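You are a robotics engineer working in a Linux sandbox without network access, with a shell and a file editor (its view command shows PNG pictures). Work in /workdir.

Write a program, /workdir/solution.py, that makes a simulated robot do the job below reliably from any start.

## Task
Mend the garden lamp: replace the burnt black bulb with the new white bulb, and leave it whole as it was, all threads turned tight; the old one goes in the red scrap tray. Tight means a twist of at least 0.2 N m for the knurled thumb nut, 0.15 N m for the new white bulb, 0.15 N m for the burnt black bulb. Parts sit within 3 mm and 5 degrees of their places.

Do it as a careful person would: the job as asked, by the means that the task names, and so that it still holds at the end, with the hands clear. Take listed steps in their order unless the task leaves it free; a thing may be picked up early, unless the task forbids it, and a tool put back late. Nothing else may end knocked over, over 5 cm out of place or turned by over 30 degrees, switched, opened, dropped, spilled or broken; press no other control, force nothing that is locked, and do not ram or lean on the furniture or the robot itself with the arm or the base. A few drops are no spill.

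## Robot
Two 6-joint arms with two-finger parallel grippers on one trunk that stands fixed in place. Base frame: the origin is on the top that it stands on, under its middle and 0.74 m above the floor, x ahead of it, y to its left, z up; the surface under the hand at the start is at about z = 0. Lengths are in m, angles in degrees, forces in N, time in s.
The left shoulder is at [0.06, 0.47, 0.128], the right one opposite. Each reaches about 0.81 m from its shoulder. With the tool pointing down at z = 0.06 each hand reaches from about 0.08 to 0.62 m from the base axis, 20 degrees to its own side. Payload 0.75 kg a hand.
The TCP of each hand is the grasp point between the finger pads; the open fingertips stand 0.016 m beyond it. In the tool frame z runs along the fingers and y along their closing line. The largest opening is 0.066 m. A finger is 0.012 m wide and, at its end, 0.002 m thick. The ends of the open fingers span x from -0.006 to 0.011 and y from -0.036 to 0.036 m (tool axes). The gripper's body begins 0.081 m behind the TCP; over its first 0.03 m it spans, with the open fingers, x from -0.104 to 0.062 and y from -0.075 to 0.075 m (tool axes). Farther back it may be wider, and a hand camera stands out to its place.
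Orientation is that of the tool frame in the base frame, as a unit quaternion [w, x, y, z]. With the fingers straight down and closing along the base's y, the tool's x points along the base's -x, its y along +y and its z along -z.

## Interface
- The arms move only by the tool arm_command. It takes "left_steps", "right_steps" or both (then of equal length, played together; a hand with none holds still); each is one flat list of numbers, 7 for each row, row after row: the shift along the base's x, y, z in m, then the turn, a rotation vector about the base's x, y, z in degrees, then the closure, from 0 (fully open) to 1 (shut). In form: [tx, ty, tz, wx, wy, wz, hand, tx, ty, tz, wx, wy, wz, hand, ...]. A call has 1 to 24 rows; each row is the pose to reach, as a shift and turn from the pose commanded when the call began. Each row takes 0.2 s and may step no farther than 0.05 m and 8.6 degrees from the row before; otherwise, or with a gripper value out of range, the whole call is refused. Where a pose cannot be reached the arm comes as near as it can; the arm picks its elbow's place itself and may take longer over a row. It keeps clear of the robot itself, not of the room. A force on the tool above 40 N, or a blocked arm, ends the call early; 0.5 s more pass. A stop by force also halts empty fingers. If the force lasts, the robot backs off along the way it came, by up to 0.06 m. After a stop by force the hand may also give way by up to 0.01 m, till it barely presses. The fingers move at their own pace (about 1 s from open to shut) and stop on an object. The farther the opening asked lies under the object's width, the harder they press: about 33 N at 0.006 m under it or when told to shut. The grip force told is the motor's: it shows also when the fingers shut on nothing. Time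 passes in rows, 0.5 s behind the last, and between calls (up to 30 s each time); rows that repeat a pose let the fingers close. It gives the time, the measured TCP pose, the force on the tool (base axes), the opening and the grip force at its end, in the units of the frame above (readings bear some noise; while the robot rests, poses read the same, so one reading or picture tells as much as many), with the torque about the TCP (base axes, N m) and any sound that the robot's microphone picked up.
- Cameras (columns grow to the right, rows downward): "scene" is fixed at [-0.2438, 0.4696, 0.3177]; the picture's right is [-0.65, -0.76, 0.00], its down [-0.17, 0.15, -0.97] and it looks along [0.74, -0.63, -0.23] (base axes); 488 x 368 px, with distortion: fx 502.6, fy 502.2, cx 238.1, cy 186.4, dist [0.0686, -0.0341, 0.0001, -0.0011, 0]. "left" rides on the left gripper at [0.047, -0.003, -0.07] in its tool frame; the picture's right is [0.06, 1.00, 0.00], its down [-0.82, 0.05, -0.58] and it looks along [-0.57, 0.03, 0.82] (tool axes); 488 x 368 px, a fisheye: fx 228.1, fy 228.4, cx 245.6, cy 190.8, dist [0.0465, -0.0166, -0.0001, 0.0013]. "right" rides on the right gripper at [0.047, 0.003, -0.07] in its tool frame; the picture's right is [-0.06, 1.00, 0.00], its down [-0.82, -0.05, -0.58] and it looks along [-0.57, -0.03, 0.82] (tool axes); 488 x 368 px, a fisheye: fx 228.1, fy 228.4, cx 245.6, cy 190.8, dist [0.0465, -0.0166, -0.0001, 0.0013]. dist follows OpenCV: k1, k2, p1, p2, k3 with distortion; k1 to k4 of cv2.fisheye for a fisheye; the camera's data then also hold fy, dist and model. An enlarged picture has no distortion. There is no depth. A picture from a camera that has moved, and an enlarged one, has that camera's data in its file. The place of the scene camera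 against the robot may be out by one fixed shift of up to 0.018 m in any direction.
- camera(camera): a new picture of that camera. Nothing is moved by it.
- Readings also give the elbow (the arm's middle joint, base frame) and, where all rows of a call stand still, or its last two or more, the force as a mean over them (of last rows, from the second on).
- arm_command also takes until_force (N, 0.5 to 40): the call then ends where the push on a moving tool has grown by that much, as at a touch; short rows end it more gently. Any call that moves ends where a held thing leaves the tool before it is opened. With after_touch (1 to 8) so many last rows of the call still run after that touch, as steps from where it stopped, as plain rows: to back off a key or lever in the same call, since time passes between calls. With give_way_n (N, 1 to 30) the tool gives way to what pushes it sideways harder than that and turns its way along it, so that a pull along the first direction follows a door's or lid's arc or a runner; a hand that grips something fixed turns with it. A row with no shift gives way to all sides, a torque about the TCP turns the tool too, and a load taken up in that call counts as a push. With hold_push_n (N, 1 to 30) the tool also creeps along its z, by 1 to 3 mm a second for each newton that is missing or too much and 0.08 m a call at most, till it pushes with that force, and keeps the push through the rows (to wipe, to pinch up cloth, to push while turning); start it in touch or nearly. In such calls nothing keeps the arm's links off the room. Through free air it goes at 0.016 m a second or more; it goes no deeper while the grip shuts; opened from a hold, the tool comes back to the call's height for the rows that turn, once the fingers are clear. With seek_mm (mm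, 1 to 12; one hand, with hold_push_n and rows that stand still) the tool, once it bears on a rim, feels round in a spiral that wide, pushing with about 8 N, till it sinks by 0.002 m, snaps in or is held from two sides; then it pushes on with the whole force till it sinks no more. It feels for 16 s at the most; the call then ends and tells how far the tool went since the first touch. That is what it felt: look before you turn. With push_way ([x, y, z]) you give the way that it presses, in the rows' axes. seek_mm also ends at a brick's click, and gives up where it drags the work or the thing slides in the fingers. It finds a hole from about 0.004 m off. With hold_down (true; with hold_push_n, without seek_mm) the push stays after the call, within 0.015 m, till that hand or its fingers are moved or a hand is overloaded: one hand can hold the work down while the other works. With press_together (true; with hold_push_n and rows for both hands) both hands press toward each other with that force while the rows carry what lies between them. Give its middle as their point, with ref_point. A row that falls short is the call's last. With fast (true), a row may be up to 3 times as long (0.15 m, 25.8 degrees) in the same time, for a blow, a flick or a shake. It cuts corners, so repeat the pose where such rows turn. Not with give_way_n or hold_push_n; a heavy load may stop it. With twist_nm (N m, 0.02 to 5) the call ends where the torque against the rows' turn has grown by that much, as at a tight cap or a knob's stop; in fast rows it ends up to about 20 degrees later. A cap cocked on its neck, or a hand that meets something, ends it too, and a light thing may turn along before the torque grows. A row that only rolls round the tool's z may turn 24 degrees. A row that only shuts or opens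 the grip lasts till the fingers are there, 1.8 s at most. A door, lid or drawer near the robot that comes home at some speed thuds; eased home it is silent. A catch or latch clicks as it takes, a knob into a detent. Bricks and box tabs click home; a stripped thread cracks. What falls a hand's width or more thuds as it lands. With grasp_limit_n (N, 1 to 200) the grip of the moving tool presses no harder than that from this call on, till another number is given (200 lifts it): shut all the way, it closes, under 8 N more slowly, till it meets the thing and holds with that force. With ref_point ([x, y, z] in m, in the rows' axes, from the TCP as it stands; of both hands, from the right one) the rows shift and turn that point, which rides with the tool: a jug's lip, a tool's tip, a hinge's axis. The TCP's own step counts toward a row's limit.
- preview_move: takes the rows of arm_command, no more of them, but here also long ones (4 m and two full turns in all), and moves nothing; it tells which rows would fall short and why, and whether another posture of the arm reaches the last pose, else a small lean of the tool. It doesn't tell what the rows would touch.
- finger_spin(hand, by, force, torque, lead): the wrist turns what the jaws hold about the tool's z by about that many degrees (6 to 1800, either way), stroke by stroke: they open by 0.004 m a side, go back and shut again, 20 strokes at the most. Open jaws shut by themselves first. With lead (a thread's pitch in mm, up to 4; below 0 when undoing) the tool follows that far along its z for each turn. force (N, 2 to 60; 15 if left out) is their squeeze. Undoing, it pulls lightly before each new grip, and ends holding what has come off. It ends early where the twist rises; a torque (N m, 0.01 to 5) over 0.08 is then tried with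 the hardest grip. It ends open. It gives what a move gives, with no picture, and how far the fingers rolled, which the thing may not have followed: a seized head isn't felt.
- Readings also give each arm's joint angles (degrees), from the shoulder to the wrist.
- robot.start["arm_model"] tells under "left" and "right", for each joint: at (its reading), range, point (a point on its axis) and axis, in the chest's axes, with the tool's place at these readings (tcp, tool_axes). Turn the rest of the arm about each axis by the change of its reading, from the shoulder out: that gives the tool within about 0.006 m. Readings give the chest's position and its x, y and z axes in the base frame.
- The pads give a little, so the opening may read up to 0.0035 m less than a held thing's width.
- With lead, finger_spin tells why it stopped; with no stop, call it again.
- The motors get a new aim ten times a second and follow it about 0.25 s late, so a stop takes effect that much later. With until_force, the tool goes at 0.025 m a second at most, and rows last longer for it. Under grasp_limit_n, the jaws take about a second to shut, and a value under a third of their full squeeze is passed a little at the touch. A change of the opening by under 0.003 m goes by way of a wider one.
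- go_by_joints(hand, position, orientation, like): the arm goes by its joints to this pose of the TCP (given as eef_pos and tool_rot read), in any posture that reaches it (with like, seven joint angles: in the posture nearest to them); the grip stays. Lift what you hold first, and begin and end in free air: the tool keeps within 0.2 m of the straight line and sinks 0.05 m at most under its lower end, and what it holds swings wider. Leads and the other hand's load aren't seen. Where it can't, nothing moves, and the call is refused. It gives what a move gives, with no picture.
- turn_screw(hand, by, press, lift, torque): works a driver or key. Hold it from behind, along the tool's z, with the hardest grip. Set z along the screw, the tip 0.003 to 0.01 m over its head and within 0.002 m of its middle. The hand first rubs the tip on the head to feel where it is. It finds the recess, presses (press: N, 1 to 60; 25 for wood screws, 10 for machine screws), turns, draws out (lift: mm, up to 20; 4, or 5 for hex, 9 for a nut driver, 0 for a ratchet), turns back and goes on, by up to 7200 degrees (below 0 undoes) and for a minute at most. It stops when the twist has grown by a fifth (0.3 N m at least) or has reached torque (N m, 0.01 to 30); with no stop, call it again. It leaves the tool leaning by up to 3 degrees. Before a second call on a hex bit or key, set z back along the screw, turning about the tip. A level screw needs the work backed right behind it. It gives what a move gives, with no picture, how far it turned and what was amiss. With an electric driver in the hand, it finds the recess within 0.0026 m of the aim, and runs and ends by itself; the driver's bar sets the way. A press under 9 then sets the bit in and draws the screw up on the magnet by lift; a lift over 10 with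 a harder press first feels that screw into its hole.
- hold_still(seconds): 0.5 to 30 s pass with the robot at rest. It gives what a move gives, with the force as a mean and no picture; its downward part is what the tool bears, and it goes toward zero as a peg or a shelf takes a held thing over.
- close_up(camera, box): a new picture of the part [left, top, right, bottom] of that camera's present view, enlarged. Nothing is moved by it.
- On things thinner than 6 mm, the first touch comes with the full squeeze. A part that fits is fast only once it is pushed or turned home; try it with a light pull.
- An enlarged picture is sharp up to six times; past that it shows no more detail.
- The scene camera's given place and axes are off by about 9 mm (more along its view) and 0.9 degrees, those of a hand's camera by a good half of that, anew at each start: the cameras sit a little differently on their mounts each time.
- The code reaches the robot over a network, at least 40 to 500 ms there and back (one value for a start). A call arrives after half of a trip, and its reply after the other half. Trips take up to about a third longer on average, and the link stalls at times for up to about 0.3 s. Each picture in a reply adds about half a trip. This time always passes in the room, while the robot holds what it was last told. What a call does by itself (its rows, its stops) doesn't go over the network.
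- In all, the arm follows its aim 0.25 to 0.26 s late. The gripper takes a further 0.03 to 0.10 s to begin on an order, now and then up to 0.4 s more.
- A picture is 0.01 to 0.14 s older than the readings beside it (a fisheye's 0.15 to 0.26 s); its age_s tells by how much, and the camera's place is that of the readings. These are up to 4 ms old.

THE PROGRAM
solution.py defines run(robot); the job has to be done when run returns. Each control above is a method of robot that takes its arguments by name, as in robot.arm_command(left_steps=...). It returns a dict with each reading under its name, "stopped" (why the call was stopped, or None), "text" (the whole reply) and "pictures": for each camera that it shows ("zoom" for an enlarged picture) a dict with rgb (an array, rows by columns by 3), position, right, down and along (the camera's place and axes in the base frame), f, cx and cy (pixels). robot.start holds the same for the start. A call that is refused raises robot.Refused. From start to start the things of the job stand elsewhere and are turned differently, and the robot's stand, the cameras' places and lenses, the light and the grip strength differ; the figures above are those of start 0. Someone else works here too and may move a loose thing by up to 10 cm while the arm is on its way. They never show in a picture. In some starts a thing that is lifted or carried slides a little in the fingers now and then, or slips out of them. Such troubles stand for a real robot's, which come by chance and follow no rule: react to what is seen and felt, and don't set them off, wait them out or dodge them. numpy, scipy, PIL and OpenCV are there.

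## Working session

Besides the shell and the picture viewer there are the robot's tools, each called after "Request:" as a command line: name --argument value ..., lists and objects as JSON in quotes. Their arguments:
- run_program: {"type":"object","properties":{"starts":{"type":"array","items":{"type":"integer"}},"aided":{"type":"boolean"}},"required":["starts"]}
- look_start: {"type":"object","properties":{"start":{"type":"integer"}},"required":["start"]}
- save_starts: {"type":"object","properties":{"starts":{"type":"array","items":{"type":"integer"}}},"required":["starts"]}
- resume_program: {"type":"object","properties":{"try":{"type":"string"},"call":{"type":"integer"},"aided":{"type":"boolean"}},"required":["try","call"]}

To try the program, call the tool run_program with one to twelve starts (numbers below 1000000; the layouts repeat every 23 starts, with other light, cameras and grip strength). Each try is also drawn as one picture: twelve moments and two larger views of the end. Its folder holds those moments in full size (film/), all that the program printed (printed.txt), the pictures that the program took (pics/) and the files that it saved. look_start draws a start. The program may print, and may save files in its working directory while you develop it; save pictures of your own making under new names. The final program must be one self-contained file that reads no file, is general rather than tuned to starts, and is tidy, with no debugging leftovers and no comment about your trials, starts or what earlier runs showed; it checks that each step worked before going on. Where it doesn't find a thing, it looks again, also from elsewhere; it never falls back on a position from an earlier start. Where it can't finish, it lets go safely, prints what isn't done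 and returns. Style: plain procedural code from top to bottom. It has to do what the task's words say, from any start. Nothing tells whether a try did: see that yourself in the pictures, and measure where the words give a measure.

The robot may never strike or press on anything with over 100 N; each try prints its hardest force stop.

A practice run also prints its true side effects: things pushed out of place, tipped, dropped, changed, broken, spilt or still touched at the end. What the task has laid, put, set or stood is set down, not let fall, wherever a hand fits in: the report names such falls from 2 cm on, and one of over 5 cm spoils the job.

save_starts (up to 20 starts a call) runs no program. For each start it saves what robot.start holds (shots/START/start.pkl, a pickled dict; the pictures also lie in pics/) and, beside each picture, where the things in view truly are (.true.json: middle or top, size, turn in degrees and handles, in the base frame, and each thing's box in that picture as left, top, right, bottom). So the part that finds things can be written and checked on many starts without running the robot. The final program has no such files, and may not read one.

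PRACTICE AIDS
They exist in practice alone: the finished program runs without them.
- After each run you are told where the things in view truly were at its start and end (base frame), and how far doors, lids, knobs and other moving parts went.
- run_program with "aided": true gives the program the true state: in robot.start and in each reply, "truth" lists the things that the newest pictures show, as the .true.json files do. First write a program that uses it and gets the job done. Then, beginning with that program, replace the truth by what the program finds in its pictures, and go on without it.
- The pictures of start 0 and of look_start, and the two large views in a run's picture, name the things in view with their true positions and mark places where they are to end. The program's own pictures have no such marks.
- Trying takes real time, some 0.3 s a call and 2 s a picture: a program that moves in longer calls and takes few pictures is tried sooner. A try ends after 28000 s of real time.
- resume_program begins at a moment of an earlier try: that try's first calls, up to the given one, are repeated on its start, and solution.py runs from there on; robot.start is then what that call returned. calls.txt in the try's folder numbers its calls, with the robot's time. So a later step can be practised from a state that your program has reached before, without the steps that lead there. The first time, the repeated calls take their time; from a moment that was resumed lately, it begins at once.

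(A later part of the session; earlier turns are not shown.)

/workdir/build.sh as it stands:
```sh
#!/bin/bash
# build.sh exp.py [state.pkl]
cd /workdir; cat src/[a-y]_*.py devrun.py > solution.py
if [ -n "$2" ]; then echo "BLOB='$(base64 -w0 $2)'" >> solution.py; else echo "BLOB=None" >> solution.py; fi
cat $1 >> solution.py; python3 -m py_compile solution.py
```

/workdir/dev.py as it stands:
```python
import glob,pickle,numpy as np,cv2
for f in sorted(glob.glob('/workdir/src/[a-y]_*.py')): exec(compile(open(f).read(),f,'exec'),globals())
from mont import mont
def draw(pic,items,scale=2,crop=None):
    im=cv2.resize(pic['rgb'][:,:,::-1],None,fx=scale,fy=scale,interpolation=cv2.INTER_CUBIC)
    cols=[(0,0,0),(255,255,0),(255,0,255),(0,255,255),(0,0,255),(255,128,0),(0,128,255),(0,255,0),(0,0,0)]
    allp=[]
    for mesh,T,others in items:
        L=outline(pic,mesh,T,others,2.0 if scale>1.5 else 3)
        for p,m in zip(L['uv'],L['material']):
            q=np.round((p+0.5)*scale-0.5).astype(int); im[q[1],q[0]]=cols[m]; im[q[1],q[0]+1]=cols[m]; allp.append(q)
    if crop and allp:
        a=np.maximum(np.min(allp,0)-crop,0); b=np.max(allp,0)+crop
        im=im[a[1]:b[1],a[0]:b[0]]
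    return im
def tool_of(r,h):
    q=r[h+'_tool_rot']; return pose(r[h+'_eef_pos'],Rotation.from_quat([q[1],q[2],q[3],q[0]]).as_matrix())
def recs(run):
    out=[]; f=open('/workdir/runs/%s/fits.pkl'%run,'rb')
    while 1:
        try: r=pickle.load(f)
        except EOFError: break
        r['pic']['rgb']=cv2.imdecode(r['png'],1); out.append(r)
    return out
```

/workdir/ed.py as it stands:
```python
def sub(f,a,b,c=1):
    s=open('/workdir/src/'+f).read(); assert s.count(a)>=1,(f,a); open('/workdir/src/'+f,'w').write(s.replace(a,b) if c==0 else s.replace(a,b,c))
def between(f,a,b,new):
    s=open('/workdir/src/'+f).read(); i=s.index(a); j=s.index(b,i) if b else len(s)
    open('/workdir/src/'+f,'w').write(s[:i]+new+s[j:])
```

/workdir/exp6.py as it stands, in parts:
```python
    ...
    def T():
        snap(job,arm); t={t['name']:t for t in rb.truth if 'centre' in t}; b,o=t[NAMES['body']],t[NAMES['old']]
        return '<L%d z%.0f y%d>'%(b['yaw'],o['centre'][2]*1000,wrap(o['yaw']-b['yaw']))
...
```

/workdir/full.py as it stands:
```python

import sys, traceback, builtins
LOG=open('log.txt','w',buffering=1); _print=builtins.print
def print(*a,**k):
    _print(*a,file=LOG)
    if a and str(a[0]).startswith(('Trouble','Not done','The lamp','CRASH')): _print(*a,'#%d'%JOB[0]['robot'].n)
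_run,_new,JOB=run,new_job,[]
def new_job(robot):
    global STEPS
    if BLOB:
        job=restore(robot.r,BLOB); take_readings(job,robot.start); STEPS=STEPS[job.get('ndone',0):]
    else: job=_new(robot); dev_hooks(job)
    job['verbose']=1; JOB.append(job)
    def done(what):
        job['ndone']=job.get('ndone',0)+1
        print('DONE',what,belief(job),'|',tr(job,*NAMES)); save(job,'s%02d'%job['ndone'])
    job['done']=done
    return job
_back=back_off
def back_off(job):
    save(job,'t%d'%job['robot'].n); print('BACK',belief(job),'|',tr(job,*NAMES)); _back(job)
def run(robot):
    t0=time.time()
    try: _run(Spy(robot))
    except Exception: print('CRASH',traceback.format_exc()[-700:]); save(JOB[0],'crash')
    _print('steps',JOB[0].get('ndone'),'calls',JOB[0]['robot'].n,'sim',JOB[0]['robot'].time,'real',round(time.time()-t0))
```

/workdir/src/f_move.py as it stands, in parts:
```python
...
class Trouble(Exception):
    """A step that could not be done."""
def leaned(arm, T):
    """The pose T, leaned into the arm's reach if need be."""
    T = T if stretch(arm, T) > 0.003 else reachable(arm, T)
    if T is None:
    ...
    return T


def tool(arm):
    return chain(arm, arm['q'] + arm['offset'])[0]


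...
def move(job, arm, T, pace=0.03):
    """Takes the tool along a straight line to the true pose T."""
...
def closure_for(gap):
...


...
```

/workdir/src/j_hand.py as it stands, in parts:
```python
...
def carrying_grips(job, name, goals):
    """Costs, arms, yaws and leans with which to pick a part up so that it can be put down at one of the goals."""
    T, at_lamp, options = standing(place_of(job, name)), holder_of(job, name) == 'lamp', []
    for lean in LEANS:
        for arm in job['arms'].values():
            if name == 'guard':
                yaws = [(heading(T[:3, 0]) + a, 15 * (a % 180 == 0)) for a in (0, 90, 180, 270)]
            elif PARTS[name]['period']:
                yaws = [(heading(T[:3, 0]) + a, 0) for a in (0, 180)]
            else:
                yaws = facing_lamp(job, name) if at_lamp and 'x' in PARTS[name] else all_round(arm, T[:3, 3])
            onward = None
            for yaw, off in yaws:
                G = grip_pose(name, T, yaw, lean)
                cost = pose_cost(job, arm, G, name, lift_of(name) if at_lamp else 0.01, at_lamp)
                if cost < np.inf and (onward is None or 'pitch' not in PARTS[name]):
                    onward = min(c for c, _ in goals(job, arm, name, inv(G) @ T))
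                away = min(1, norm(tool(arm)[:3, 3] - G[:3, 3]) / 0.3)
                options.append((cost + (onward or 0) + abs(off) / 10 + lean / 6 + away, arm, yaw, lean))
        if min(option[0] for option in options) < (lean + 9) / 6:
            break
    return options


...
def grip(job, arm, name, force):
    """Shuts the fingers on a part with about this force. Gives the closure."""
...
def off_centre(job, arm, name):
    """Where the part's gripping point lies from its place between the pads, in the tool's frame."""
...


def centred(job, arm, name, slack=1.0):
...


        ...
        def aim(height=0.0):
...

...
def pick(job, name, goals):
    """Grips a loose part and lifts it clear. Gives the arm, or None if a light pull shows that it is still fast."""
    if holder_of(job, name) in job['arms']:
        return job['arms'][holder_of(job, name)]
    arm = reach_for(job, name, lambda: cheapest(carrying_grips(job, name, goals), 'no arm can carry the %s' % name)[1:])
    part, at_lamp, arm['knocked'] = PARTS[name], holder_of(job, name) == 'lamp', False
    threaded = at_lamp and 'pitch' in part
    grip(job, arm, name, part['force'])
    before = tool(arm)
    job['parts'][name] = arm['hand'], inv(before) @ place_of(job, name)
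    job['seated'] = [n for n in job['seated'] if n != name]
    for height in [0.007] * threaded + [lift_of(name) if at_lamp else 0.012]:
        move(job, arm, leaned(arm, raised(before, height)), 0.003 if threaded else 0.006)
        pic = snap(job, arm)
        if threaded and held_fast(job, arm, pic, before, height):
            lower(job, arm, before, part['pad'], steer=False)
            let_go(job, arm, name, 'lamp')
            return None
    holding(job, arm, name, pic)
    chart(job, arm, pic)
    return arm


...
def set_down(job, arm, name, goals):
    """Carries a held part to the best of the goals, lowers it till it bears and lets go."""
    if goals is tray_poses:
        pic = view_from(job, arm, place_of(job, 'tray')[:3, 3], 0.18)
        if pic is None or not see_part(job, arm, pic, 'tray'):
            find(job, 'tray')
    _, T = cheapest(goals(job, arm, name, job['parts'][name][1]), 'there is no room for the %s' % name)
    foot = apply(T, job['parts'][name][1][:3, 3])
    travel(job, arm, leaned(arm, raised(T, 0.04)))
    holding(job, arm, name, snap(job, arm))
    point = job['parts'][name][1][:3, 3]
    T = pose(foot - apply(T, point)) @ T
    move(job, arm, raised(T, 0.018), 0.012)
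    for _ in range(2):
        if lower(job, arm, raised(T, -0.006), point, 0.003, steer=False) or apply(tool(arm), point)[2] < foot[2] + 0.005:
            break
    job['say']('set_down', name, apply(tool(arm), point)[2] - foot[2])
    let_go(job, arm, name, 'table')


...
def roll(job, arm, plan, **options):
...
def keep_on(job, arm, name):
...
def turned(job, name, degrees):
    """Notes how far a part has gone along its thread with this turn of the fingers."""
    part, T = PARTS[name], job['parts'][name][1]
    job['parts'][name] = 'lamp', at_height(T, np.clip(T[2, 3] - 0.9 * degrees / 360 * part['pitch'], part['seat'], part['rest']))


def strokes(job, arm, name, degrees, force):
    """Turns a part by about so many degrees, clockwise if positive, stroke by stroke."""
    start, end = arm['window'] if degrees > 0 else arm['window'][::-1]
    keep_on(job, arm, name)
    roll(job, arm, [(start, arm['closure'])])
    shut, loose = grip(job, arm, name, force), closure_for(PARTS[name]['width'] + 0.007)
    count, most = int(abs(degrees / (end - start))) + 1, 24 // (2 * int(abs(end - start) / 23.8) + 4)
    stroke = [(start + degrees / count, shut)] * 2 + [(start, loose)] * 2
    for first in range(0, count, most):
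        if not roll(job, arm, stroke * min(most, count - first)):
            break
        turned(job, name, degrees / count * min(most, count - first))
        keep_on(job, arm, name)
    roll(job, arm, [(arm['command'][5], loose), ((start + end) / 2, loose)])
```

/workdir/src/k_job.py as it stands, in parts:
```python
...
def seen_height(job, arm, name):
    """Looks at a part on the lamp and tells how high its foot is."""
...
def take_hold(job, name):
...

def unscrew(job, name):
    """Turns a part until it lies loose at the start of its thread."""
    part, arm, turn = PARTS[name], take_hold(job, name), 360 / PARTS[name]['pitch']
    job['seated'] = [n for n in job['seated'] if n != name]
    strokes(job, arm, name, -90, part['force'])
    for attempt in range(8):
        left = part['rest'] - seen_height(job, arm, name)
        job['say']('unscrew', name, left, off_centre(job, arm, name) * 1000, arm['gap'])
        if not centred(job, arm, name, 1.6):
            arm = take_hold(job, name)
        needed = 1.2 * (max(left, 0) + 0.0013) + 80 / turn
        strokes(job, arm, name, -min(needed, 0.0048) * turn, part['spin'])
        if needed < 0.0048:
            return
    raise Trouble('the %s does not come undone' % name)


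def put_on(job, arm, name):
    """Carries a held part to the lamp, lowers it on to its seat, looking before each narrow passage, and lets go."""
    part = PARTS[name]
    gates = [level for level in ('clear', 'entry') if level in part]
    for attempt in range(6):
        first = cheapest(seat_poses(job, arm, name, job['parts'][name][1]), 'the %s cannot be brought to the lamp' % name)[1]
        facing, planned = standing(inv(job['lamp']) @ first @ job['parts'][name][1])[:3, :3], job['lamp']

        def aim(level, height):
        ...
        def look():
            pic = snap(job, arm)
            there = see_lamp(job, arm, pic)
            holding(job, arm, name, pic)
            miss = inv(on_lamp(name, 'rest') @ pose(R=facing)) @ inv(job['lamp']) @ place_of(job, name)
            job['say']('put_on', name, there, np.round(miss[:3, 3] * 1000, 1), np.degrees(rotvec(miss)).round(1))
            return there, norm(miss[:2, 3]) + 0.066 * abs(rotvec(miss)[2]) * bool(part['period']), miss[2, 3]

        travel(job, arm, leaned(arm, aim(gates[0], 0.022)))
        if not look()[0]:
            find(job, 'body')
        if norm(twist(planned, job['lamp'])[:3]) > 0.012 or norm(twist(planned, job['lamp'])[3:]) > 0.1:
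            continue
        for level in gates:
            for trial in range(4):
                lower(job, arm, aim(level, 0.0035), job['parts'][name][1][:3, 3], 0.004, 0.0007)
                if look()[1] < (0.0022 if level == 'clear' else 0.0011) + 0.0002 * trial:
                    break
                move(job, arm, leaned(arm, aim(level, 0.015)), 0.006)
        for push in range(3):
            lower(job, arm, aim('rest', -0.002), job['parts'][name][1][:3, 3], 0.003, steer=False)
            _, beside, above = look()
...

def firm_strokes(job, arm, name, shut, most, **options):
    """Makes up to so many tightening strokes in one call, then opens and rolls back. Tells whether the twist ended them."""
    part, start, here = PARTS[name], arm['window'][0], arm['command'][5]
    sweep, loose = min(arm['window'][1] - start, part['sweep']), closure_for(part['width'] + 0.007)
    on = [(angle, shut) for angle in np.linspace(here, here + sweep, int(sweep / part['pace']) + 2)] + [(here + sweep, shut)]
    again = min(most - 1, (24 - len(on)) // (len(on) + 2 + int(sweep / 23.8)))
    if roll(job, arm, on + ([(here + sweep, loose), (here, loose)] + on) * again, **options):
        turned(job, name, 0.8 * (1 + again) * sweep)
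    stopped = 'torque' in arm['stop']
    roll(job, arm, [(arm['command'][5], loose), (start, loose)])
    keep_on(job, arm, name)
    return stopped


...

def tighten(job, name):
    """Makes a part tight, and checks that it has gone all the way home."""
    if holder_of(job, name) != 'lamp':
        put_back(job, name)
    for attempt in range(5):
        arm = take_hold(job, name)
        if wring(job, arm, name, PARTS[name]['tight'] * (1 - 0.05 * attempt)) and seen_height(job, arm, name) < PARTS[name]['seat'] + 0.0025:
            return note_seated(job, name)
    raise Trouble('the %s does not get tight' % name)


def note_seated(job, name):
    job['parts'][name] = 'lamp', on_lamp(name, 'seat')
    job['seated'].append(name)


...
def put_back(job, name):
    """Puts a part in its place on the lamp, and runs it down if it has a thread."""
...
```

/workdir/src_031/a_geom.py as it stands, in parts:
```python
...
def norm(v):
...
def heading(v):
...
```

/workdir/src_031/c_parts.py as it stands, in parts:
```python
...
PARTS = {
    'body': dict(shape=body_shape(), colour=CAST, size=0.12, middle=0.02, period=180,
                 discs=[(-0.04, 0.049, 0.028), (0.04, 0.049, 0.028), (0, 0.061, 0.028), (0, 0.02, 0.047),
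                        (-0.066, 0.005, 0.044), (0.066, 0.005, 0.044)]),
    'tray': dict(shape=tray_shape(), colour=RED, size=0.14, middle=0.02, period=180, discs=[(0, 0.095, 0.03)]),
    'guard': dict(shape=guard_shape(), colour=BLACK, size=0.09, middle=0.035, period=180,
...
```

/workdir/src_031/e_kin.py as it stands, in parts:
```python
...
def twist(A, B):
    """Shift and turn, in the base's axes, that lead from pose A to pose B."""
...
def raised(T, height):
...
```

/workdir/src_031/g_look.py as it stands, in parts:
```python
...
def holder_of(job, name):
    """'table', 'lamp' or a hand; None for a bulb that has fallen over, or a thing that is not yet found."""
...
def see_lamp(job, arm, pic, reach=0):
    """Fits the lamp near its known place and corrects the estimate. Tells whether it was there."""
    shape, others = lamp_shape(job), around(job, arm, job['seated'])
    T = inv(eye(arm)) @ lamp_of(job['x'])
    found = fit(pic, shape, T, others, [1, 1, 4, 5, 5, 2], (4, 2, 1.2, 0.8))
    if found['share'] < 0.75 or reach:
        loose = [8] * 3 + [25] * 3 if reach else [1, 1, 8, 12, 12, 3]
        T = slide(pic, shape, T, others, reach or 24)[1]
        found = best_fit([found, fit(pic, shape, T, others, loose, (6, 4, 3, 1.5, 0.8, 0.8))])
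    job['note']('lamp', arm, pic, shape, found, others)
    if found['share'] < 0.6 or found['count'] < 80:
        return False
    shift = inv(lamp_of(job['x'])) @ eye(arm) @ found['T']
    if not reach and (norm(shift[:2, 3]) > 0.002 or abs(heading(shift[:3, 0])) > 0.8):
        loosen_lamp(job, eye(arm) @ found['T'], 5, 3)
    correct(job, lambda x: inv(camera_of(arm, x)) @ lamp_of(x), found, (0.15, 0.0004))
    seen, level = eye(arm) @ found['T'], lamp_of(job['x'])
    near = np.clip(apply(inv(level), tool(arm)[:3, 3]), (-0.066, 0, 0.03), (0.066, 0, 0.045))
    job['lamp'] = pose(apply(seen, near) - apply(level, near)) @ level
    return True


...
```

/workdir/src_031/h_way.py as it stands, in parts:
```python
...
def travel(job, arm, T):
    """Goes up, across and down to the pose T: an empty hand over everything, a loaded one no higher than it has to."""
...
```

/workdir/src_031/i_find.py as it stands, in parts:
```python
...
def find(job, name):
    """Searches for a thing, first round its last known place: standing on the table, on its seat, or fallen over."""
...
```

Request:
resume_program --try "032_start36" --call 259 --aided true

```text
start 36: the program ran to its end; ended at 1540 s after 815 calls; force stops 0; side effects: none; picture: runs/034_start36/film.png
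truly, at the start (base frame, m): cast lamp body middle [0.355, -0.116, 0.024], turned -71.0 degrees; lamp glass middle [0.349, -0.119, 0.064], turned -71.0 degrees; wire lamp guard middle [0.349, -0.119, 0.078], turned -71.0 degrees; new white bulb middle [0.202, -0.046, 0.038], turned 9.0 degrees; knurled thumb nut middle [0.327, -0.057, 0.04], turned -71.0 degrees; knurled thumb nut middle [0.371, -0.182, 0.04], turned -71.0 degrees; burnt black bulb middle [0.349, -0.119, 0.059], turned -71.0 degrees; red scrap tray top [0.32, -0.32, 0.004], turned -90.0 degrees; bulb block middle [0.33, 0.195, 0.014], turned -90.0 degrees; red scrap tray middle [0.32, -0.32, 0.015], turned -90.0 degrees; leaflet middle [0.576, -0.182, 0.133], turned -96.0 degrees; blue cartridge fuse middle [0.38, 0.372, 0.03], turned -90.0 degrees; green cartridge fuse middle [0.38, 0.413, 0.03], turned -90.0 degrees
truly, at the end (base frame, m): cast lamp body middle [0.337, -0.128, 0.024], turned -71.0 degrees; lamp glass middle [0.122, -0.262, 0.043], turned -84.0 degrees; wire lamp guard middle [0.412, -0.515, 0.049], turned -67.0 degrees; new white bulb middle [0.202, -0.046, 0.038], turned 9.0 degrees; knurled thumb nut middle [0.185, -0.125, 0.008], turned -151.0 degrees; knurled thumb nut middle [0.203, -0.189, 0.008], turned -108.0 degrees; burnt black bulb middle [0.331, -0.13, 0.068], turned 74.0 degrees; red scrap tray top [0.32, -0.32, 0.004], turned -90.0 degrees; porcelain screw cap middle [0.293, 0.443, 0.019], turned -90.0 degrees; porcelain screw cap middle [0.225, 0.477, 0.019], turned -90.0 degrees; porcelain screw cap middle [0.293, 0.511, 0.019], turned -90.0 degrees; red scrap tray middle [0.32, -0.32, 0.015], turned -90.0 degrees; grey cartridge fuse middle [0.38, 0.454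, 0.03], turned -90.0 degrees; green cartridge fuse middle [0.38, 0.413, 0.03], turned -90.0 degrees; yellow cartridge fuse middle [0.38, 0.495, 0.03], turned -90.0 degrees; blue cartridge fuse middle [0.38, 0.372, 0.03], turned -90.0 degrees
b-6 <L-71 z67 y84> o0.1 -0.06/6/0.8 o1.6 -0.07/8/-0.4 o3.0 -0.06/6/-2.0<L-71 z68 y1>
b6 <L-71 z67 y-87> o1.9 -0.07/-4/2.4 o1.0 -0.06/-3/1.5 o1.8 0.00/1/4.1 STOP(and): the held thing left the tool;) at 94 <L-71 z68 y-177> 0.01/-5/4.5<L-71 z69 y-177><L-71 z68 y-177>
b-3 <L-71 z68 y94> o1.0 -0.06/5/0.8 o2.2 -0.05/4/-0.2 o2.0 -0.03/7/0.2<L-71 z68 y15>
b-6 <L-71 z68 y-73> o1.5 0.00/6/-0.3 o1.8 -0.09/8/-0.0 o2.5 -0.12/7/0.3<L-71 z68 y-150>
b6 <L-71 z68 y121> o2.4 0.01/-3/1.5 o0.4 0.03/-1/2.5 o2.5 0.02/-3/3.0<L-71 z68 y12>
b-3 <L-71 z67 y-78> o0.1 -0.07/7/0.8 o1.5 -0.09/6/-0.2 o2.5 -0.07/6/0.1<L-71 z68 y-156>
b-6 <L-71 z68 y115> o1.8 -0.10/6/0.5 o2.1 -0.10/9/-0.2 o4.7 -0.13/9/-0.2<L-71 z68 y40>
b6 <L-71 z68 y-47> o2.1 -0.05/-3/1.7 o1.5 0.00/-1/1.3 o1.4 -0.02/-1/3.9<L-69 z68 y-135>
b-3 <L-69 z68 y139> o0.3 -0.11/5/0.7 o1.3 -0.08/4/-0.1 o1.6 -0.06/2/0.3<L-69 z68 y62>
b-6 <L-69 z68 y-27> o1.6 -0.05/5/0.2 o1.9 -0.12/7/-0.2 o2.3 -0.14/8/-0.4<L-69 z68 y-103>
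b6 <L-69 z68 y169> o3.1 0.01/-3/2.8 o1.1 0.00/-1/1.8 o2.2 -0.04/-2/2.2<L-69 z68 y95>
b-3 <L-69 z68 y7> o1.9 -0.11/8/0.5 o1.8 -0.07/5/0.0 o2.5 -0.05/7/0.2<L-69 z68 y-72>
b-6 <L-69 z68 y-160> o2.3 -0.10/11/0.5 o2.3 -0.06/7/-1.0 o3.7 -0.10/12/-0.1<L-69 z68 y124>
b6 <L-69 z68 y36> o2.1 0.04/-2/1.5 o1.2 -0.08/-1/1.4 o2.2 -0.05/-3/2.3<L-69 z68 y-87>
b-3 <L-69 z68 y-179> o-1.1 0.03/1/-1.4 STOP(and): the torque grew by the amount) at 5 <L-66 z68 y165> 0.02/-6/-1.4 0.01/-12/-1.1 0.00/-14/-1.1 0.01/-14/0.7 -0.05/-20/3.0<L-68 z72 y166><L-68 z68 y167>
b-6 <L-68 z67 y68> o-1.2 -0.03/4/0.8 o0.2 -0.06/7/0.3 o1.7 -0.10/6/-1.3<L-68 z68 y-8>
b6 <L-70 z68 y-94> o0.7 0.03/-2/1.0 o0.4 -0.03/-1/2.6 o1.8 -0.04/-4/1.7<L-72 z68 y-175>
b-3 <L-71 z67 y94> o-1.2 -0.06/-1/0.7 o0.4 -0.02/3/0.1 o1.3 -0.09/5/0.1<L-71 z68 y19>
b-6 <L-71 z68 y-68> o1.5 -0.07/6/-0.1 o2.5 -0.09/9/-0.9 o2.7 -0.03/8/-0.6<L-71 z68 y-146>
b6 <L-71 z68 y125> o2.0 -0.05/-1/1.5 o0.6 0.00/-2/1.8 o2.2 0.00/-2/2.0<L-72 z68 y26>
b-3 <L-71 z68 y-63> o0.4 -0.02/4/0.7 o1.5 -0.12/5/-0.4 o1.8 -0.09/3/0.2<L-71 z68 y-141>
b-6 <L-71 z68 y131> o2.0 -0.06/0/-1.6 o2.2 -0.06/6/0.8 o2.6 -0.01/2/-5.1<L-71 z68 y-126>
```

```bash
cd /workdir && python3 tv.py 032_start23 new 0 362 | cut -c1-120; grep -B12 "Trouble" runs/032_start23/log.txt | head -13 | cut -c1-100 | grep -v lower; python3 tv.py 032_start36 new 0 372| cut -c1-120; grep -B12 "Trouble" runs/032_start36/log.txt | head -13 | cut -c1-100| grep -v lower; python3 tv.py 032_start30 tray 0 800 | cut -c1-120
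```

```text
0 l search body 0.87 tcp [288, 10, 216] new[157,60,38] y-25 t0
350 r new bulb 0.00 tcp [157, 64, 98] new[81,5,19] y-47 t78
DONE put the old bulb in the tray body:lamp[364.3,-105.7,0.0] y57 guard:table[520.8,-411.5,0.2] y67 
== saved s06 call 343 t 660.0 real 1066
    fit #346 new bulb 1.00 76
    fit #350 new bulb 0.00 113
    fit #353 search new bulb 0.79 39
    fit #353 search new bulb 0.00 0
    fit #353 search new bulb 0.27 22
    fit #353 search new bulb 0.39 23
    fit #353 search fallen new bulb 0.98 41
Trouble while trying to put the new bulb in: the new bulb has fallen
0 l search body 0.90 tcp [351, 36, 216] new[202,-46,38] y9 t0
363 r new bulb 0.01 tcp [207, -41, 98] new[291,36,19] y-31 t78
DONE put the old bulb in the tray body:lamp[353.8,-117.1,-0.1] y-17 guard:table[422.4,-510.4,0.9] y-
== saved s06 call 355 t 642.9 real 1039
    fit #358 new bulb 1.00 75
    fit #363 new bulb 0.01 110
    fit #366 search new bulb 0.50 58
    fit #366 search new bulb 0.00 0
    fit #366 search new bulb 0.62 16
    fit #366 search fallen new bulb 0.96 56
Trouble while trying to put the new bulb in: the new bulb has fallen
0 l search body 0.91 tcp [287, 20, 216] tray[320,-370,15] y-90 t0
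30 r lamp 0.92 tcp [335, -140, 211] 
38 r lamp 0.94 tcp [279, -205, 162] tray[320,-370,15] y-90 t0
54 r lamp 0.92 tcp [357, -171, 158] 
58 r lamp 0.95 tcp [357, -170, 70] tray[320,-370,15] y-90 t0
128 r lamp 0.91 tcp [368, -42, 160] 
339 r tray 1.00 tcp [314, -351, 184] tray[320,-370,15] y-90 t0
355 r tray 0.99 tcp [300, -377, 180] tray[325,-364,15] y-91 t0
358 r new bulb 1.00 tcp [243, 23, 158] 
528 r nut a 0.85 tcp [228, -219, 37] tray[325,-364,15] y-91 t0
539 r lamp 0.87 tcp [398, -163, 88] 
545 r lamp 0.94 tcp [395, -163, 65] tray[325,-364,15] y-91 t0
582 r nut b 1.00 tcp [212, -58, 161] 
697 r lamp 0.91 tcp [396, -162, 74] tray[325,-364,15] y-91 t0
```

```bash
cd /workdir && cat > e.py <<'EOF'
from ed import sub, between
between('k_job.py','def firm_strokes(','def tighten(','')
between('k_job.py','def unscrew(','def put_on(','''def unscrew(job, name):
    """Turns a part until it lies loose at the start of its thread, where it may catch: the last of it is done by feel."""
    part, arm, turn = PARTS[name], take_hold(job, name), 360 / PARTS[name]['pitch']
    job['seated'] = [n for n in job['seated'] if n != name]
    for attempt in range(8):
        if job['parts'][name][1][2, 3] < part['seat'] + 0.002:
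            strokes(job, arm, name, -90, part['force'])
        left = max(0, part['rest'] - seen_height(job, arm, name))
        job['say']('unscrew', name, left, off_centre(job, arm, name) * 1000, arm['gap'])
        if not centred(job, arm, name, 1.6):
            arm = take_hold(job, name)
        if left < 0.0023:
            return wring(job, arm, name, -(left + 0.0013) * turn - 80, part['spin'], part['tight'])
        strokes(job, arm, name, -min(left - 0.001, 0.0048) * turn, part['spin'])
    raise Trouble('the %s does not come undone' % name)


''')
between('k_job.py','def tighten(','def note_seated(','''def tighten(job, name):
    """Makes a part tight, and checks that it has gone all the way home."""
    part = PARTS[name]
    if holder_of(job, name) != 'lamp':
        put_back(job, name)
    for attempt in range(5):
        arm = take_hold(job, name)
        stopped = wring(job, arm, name, 1800, part['wring'], part['tight'] * (1 - 0.04 * attempt), part['extra'])
        on_part = off_centre(job, arm, name)[2] > -1.4 * part['slack'][2]
        if stopped and on_part and seen_height(job, arm, name) < part['seat'] + 0.0025:
            return note_seated(job, name)
    raise Trouble('the %s does not get tight' % name)


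''')
between('j_hand.py','def strokes(',None,'''def loose_on(name):
    """The closure at which the fingers just turn freely round a part."""
    return closure_for(PARTS[name]['width'] + 0.007)


def strokes(job, arm, name, degrees, force):
    """Turns a part by about so many degrees, clockwise if positive, in quick strokes."""
    (start, end), loose = arm['window'] if degrees > 0 else arm['window'][::-1], loose_on(name)
    keep_on(job, arm, name)
    roll(job, arm, [(start, arm['closure'])])
    shut = grip(job, arm, name, force)
    count, most = int(abs(degrees / (end - start))) + 1, 24 // (2 * int(abs(end - start) / 23.8) + 4)
    stroke = [(start + degrees / count, shut)] * 2 + [(start, loose)] * 2
    for first in range(0, count, most):
        if not roll(job, arm, stroke * min(most, count - first)):
            break
        turned(job, name, 0.9 * degrees / count * min(most, count - first))
        keep_on(job, arm, name)
    roll(job, arm, [(arm['command'][5], loose), ((start + end) / 2, loose)])


def wring(job, arm, name, degrees, force, limit, extra=0):
    """Turns a part by feel, by so many degrees or until a twist of limit has stopped the wrist twice running.

    Tells whether it was so stopped; in that case the extra strokes follow, on which the fingers slip."""
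    part, (start, end), loose = PARTS[name], arm['window'] if degrees > 0 else arm['window'][::-1], loose_on(name)
    sweep = np.clip(end - start, -part['sweep'], part['sweep'])
    keep_on(job, arm, name)
    roll(job, arm, [(start, loose)])
    shut, left, stops = grip(job, arm, name, force), np.ceil(degrees / sweep), 0

    def stroke(most, **options):
        here = arm['command'][5]
        on = [(here + a, shut) for a in np.r_[np.linspace(0, sweep, int(abs(sweep) / part['pace']) + 2), sweep]]
        count = int(min(most, 1 + (24 - len(on)) // (len(on) + 2 + abs(sweep) // 23.8)))
        if roll(job, arm, on + ([(here + sweep, loose), (here, loose)] + on) * (count - 1), **options):
            turned(job, name, 0.75 * count * sweep)
        stopped = 'torque' in arm['stop']
        roll(job, arm, [(arm['command'][5], loose), (start, loose)])
        keep_on(job, arm, name)
        return count, stopped

    while left > 0 and stops < 2:
        count, stopped = stroke(1 if stops else left, twist_nm=limit)
        left, stops = left - (0.5 if stopped else count), stops + 1 if stopped else 0
        job['say']('tighten' if degrees > 0 else 'undo', name, stops)
        if not centred(job, arm, name, (2.2, 2.2, 1.4)):
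            break
    for _ in range(extra * (stops == 2)):
        stroke(1)
    roll(job, arm, [((start + end) / 2, loose)])
    return stops == 2
''')
sub('j_hand.py',"T[2, 3] - 0.9 * degrees / 360","T[2, 3] - degrees / 360")
sub('j_hand.py','''        move(job, arm, leaned(arm, raised(before, height)), 0.003 if threaded else 0.006)
''','''        for _ in range(2):
            if tool(arm)[2, 3] < before[2, 3] + 0.5 * height:
                move(job, arm, leaned(arm, raised(before, height)), 0.003 if threaded else 0.006)
''')
sub('g_look.py',"if found['share'] < 0.6 or found['count'] < 80:","if found['share'] < (0.6 if found['count'] > 80 else 0.85) or found['count'] < 35:")
sub('k_job.py','''        if not look()[0]:
            find(job, 'body')
        if norm(twist(planned, job['lamp'])[:3]) > 0.012 or norm(twist(planned, job['lamp'])[3:]) > 0.1:
            continue
''','''        there = look()[0]
        if not there:
            find(job, 'body')
        if norm(twist(planned, job['lamp'])[:3]) > 0.012 or norm(twist(planned, job['lamp'])[3:]) > 0.1:
            continue
        if not there:
            travel(job, arm, leaned(arm, aim(gates[0], 0.022)))
''')
sub('j_hand.py','''            elif PARTS[name]['period']:
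                yaws = [(heading(T[:3, 0]) + a, 0) for a in (0, 180)]
''','''            elif PARTS[name]['period']:
                askew = (0, -25, 25, -50, 50) if goals is handy_poses else [0]
                yaws = [(heading(T[:3, 0]) + a + off, off) for a in (0, 180) for off in askew]
''')
EOF
python3 e.py && ./build.sh full.py && timeout 550 python3 t21.py 031_start8 031_start1 031_start21 031_start4; python3 t23.py 032_start8 032_start42 032_start36 032_start41| cut -c1-260
```

```text
031_start8 [416.  95.] ['11r36', '18r36>7l0>9l36', '9r36', '14l27>9l0>9l36', '17l36>11l0>9l36', 'infl0>13l9>9l36'] 55
031_start1 [408.8  -4.6] ['infl0>17r9>9r36', '10l36', '28l0>12r0>9r36', '26r0>11r9>9r36', '9l36', '9l36'] 16
031_start21 [436.5  67.9] ['9r36', '10r36', '11r36', '9l36', '9l36', 'infl0>18l36>9l36'] 3
031_start4 [490.9  98.4] ['infl0>infl0', '36l18>13l18>9l36', '36r18>13l36>9l36', 'infl0>17l36>9l36', '12l27', '12l27'] 11
== 032_start8
 newbulb: (-0.6,-3.0,36.6) v7(-0.4,-1.8,18.1) v5(0.2,-0.1,21.1) v8(0.6,-1.3,1.2) glass: (-4.5,-0.6,99.8) v5(-0.5,-0.4,79.5) v8(-1.0,-0.2,11.2) v5(1.3,-0.0,0.2)
 guard: (1.5,-0.3,103.4) v7(-0.9,-0.0,83.0) v8(-0.5,-0.3,16.3) v8(0.9,-0.3,-0.2)
 nuta: (-1.2,0.6,28.9) v5(-2.6,-0.1,5.6) v6(-1.5,-0.0,5.3) v6(-0.8,-0.7,7.4) v3(-1.0,-0.8,0.6)
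 nutb: (-0.7,-1.4,24.5) v7(-0.2,0.1,6.2) v3(0.6,0.5,0.9)
== 032_start42
 newbulb: (-3.1,-0.7,35.2) v6(-1.2,-0.5,18.4) v8(-1.0,-0.5,18.6) v9(1.7,0.9,0.3) glass: (-1.3,1.3,99.0) v5(-0.4,-1.2,80.4) v8(-0.8,0.8,9.5) v5(-0.9,-0.1,9.6) v5(-0.0,-1.4,0.7)
 guard: (2.1,0.9,98.8) v6(-1.1,-1.0,85.4) v8(-0.1,0.2,16.2) v7(0.7,0.0,0.6)
 nuta: (-0.5,-0.9,29.0) v6(1.0,0.7,2.3) v6(-1.8,-2.7,7.4) v4(0.3,2.1,4.9) v5(0.7,0.2,7.1) v4(0.6,0.4,0.3)
 nutb: (0.6,2.8,26.4) v5(-0.2,-0.5,9.3) v4(0.2,-1.0,2.7) v2(0.5,0.1,0.9)
== 032_start36
 ! newbulb: (2.8,3.4,39.2) v6(0.2,0.0,20.6) v8(-1.2,0.1,0.1) glass: (-1.0,-0.1,98.5) v6(-0.4,-1.2,80.1) v8(-1.5,0.1,11.3) v5(-0.8,-0.8,10.1) v5(-0.3,0.0,0.4)
 guard: (0.8,2.0,96.0) v5(-0.5,0.3,85.1) v8(-0.4,-1.5,15.1) v5(-0.7,-0.3,16.8) v7(-0.1,0.7,-0.1)
 nuta: (0.9,-0.0,28.0) v5(-0.9,0.3,9.1) v5(-0.4,-1.0,0.8)
 nutb: (-2.2,-1.2,24.0) v7(-1.5,0.0,7.3) v4(-0.3,0.2,8.6) v4(-0.1,-0.8,1.0)
== 032_start41
 newbulb: (-2.2,-0.2,39.2) v4(-0.1,-0.8,20.6) v9(0.0,-0.1,-0.1) glass: (1.3,-0.8,103.0) v7(1.3,0.9,77.6) v10(1.2,1.1,9.9) v6(1.2,0.4,9.9) v5(1.0,-1.0,0.3)
 guard: (1.6,-2.0,104.8) v6(1.1,1.0,83.3) v9(1.0,0.8,16.7) v5(0.7,0.4,17.3) v8(0.3,0.2,-0.1)
 nuta: (0.7,-1.0,26.6) v7(1.7,0.6,6.9) v5(0.1,0.6,5.2) v2(0.0,-0.8,2.9) v1(0.2,-0.6,3.2) v3(0.1,-0.6,1.3)
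 nutb: (-0.2,-0.0,24.8) v5(0.1,0.6,8.8) v4(0.0,0.5,0.8)
```

```bash
cd /workdir && sed -i 's/askew = (0, -25, 25, -50, 50)/askew = (0, -20, 20, -40, 40)/' src/j_hand.py && cat > chk.py <<'EOF'
# undefined / unused global names
import symtable,builtins,sys,ast
src=open(sys.argv[1]).read(); top=symtable.symtable(src,'s','exec')
defs={s.get_name() for s in top.get_symbols() if s.is_assigned() or s.is_imported()}; used=set()
def walk(t):
    for s in t.get_symbols():
        if s.is_referenced() and (s.is_global() or t is top): used.add(s.get_name())
    if t.get_type()=='function':
        for s in t.get_symbols():
            if s.is_local() and not s.is_referenced() and s.get_name() not in('_','attempt','trial','.0') and not any(s.get_name() in c.get_frees() for c in t.get_children() if c.get_type()=='function'): print('unused local',t.get_name(),s.get_name())
    for c in t.get_children(): walk(c)
walk(top); print('undefined',sorted(used-defs-set(dir(builtins)))); print('unused',sorted(defs-used))
EOF
cat src/[a-y]_*.py > /tmp/all.py; python3 chk.py /tmp/all.py; ./build.sh full.py
```

```text
unused local joined first
unused local lathe x
unused local lathe angle
unused local lathe shift
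unused local slab x0
unused local slab x1
unused local slab y0
unused local slab y1
unused local wire radius
unused local wire angle
unused local dome radius
unused local dome height
unused local guard_shape bend
unused local ring x
unused local ring y
unused local ring z
unused local jacobian base
unused local slide v
unused local colours green
unused local around leave_out
unused local around view
unused local fit_held T
unused local fit_held down
unused local fit_held pivot
unused local hand_points g
unused local discs_of T
unused local likely_spots job
unused local facing_lamp yaw
unused local all_round arm
unused local all_round p
unused local seat_poses held
unused local carrying_grips askew
unused local lambda a
undefined []
unused ['run', 'set_aside']
```

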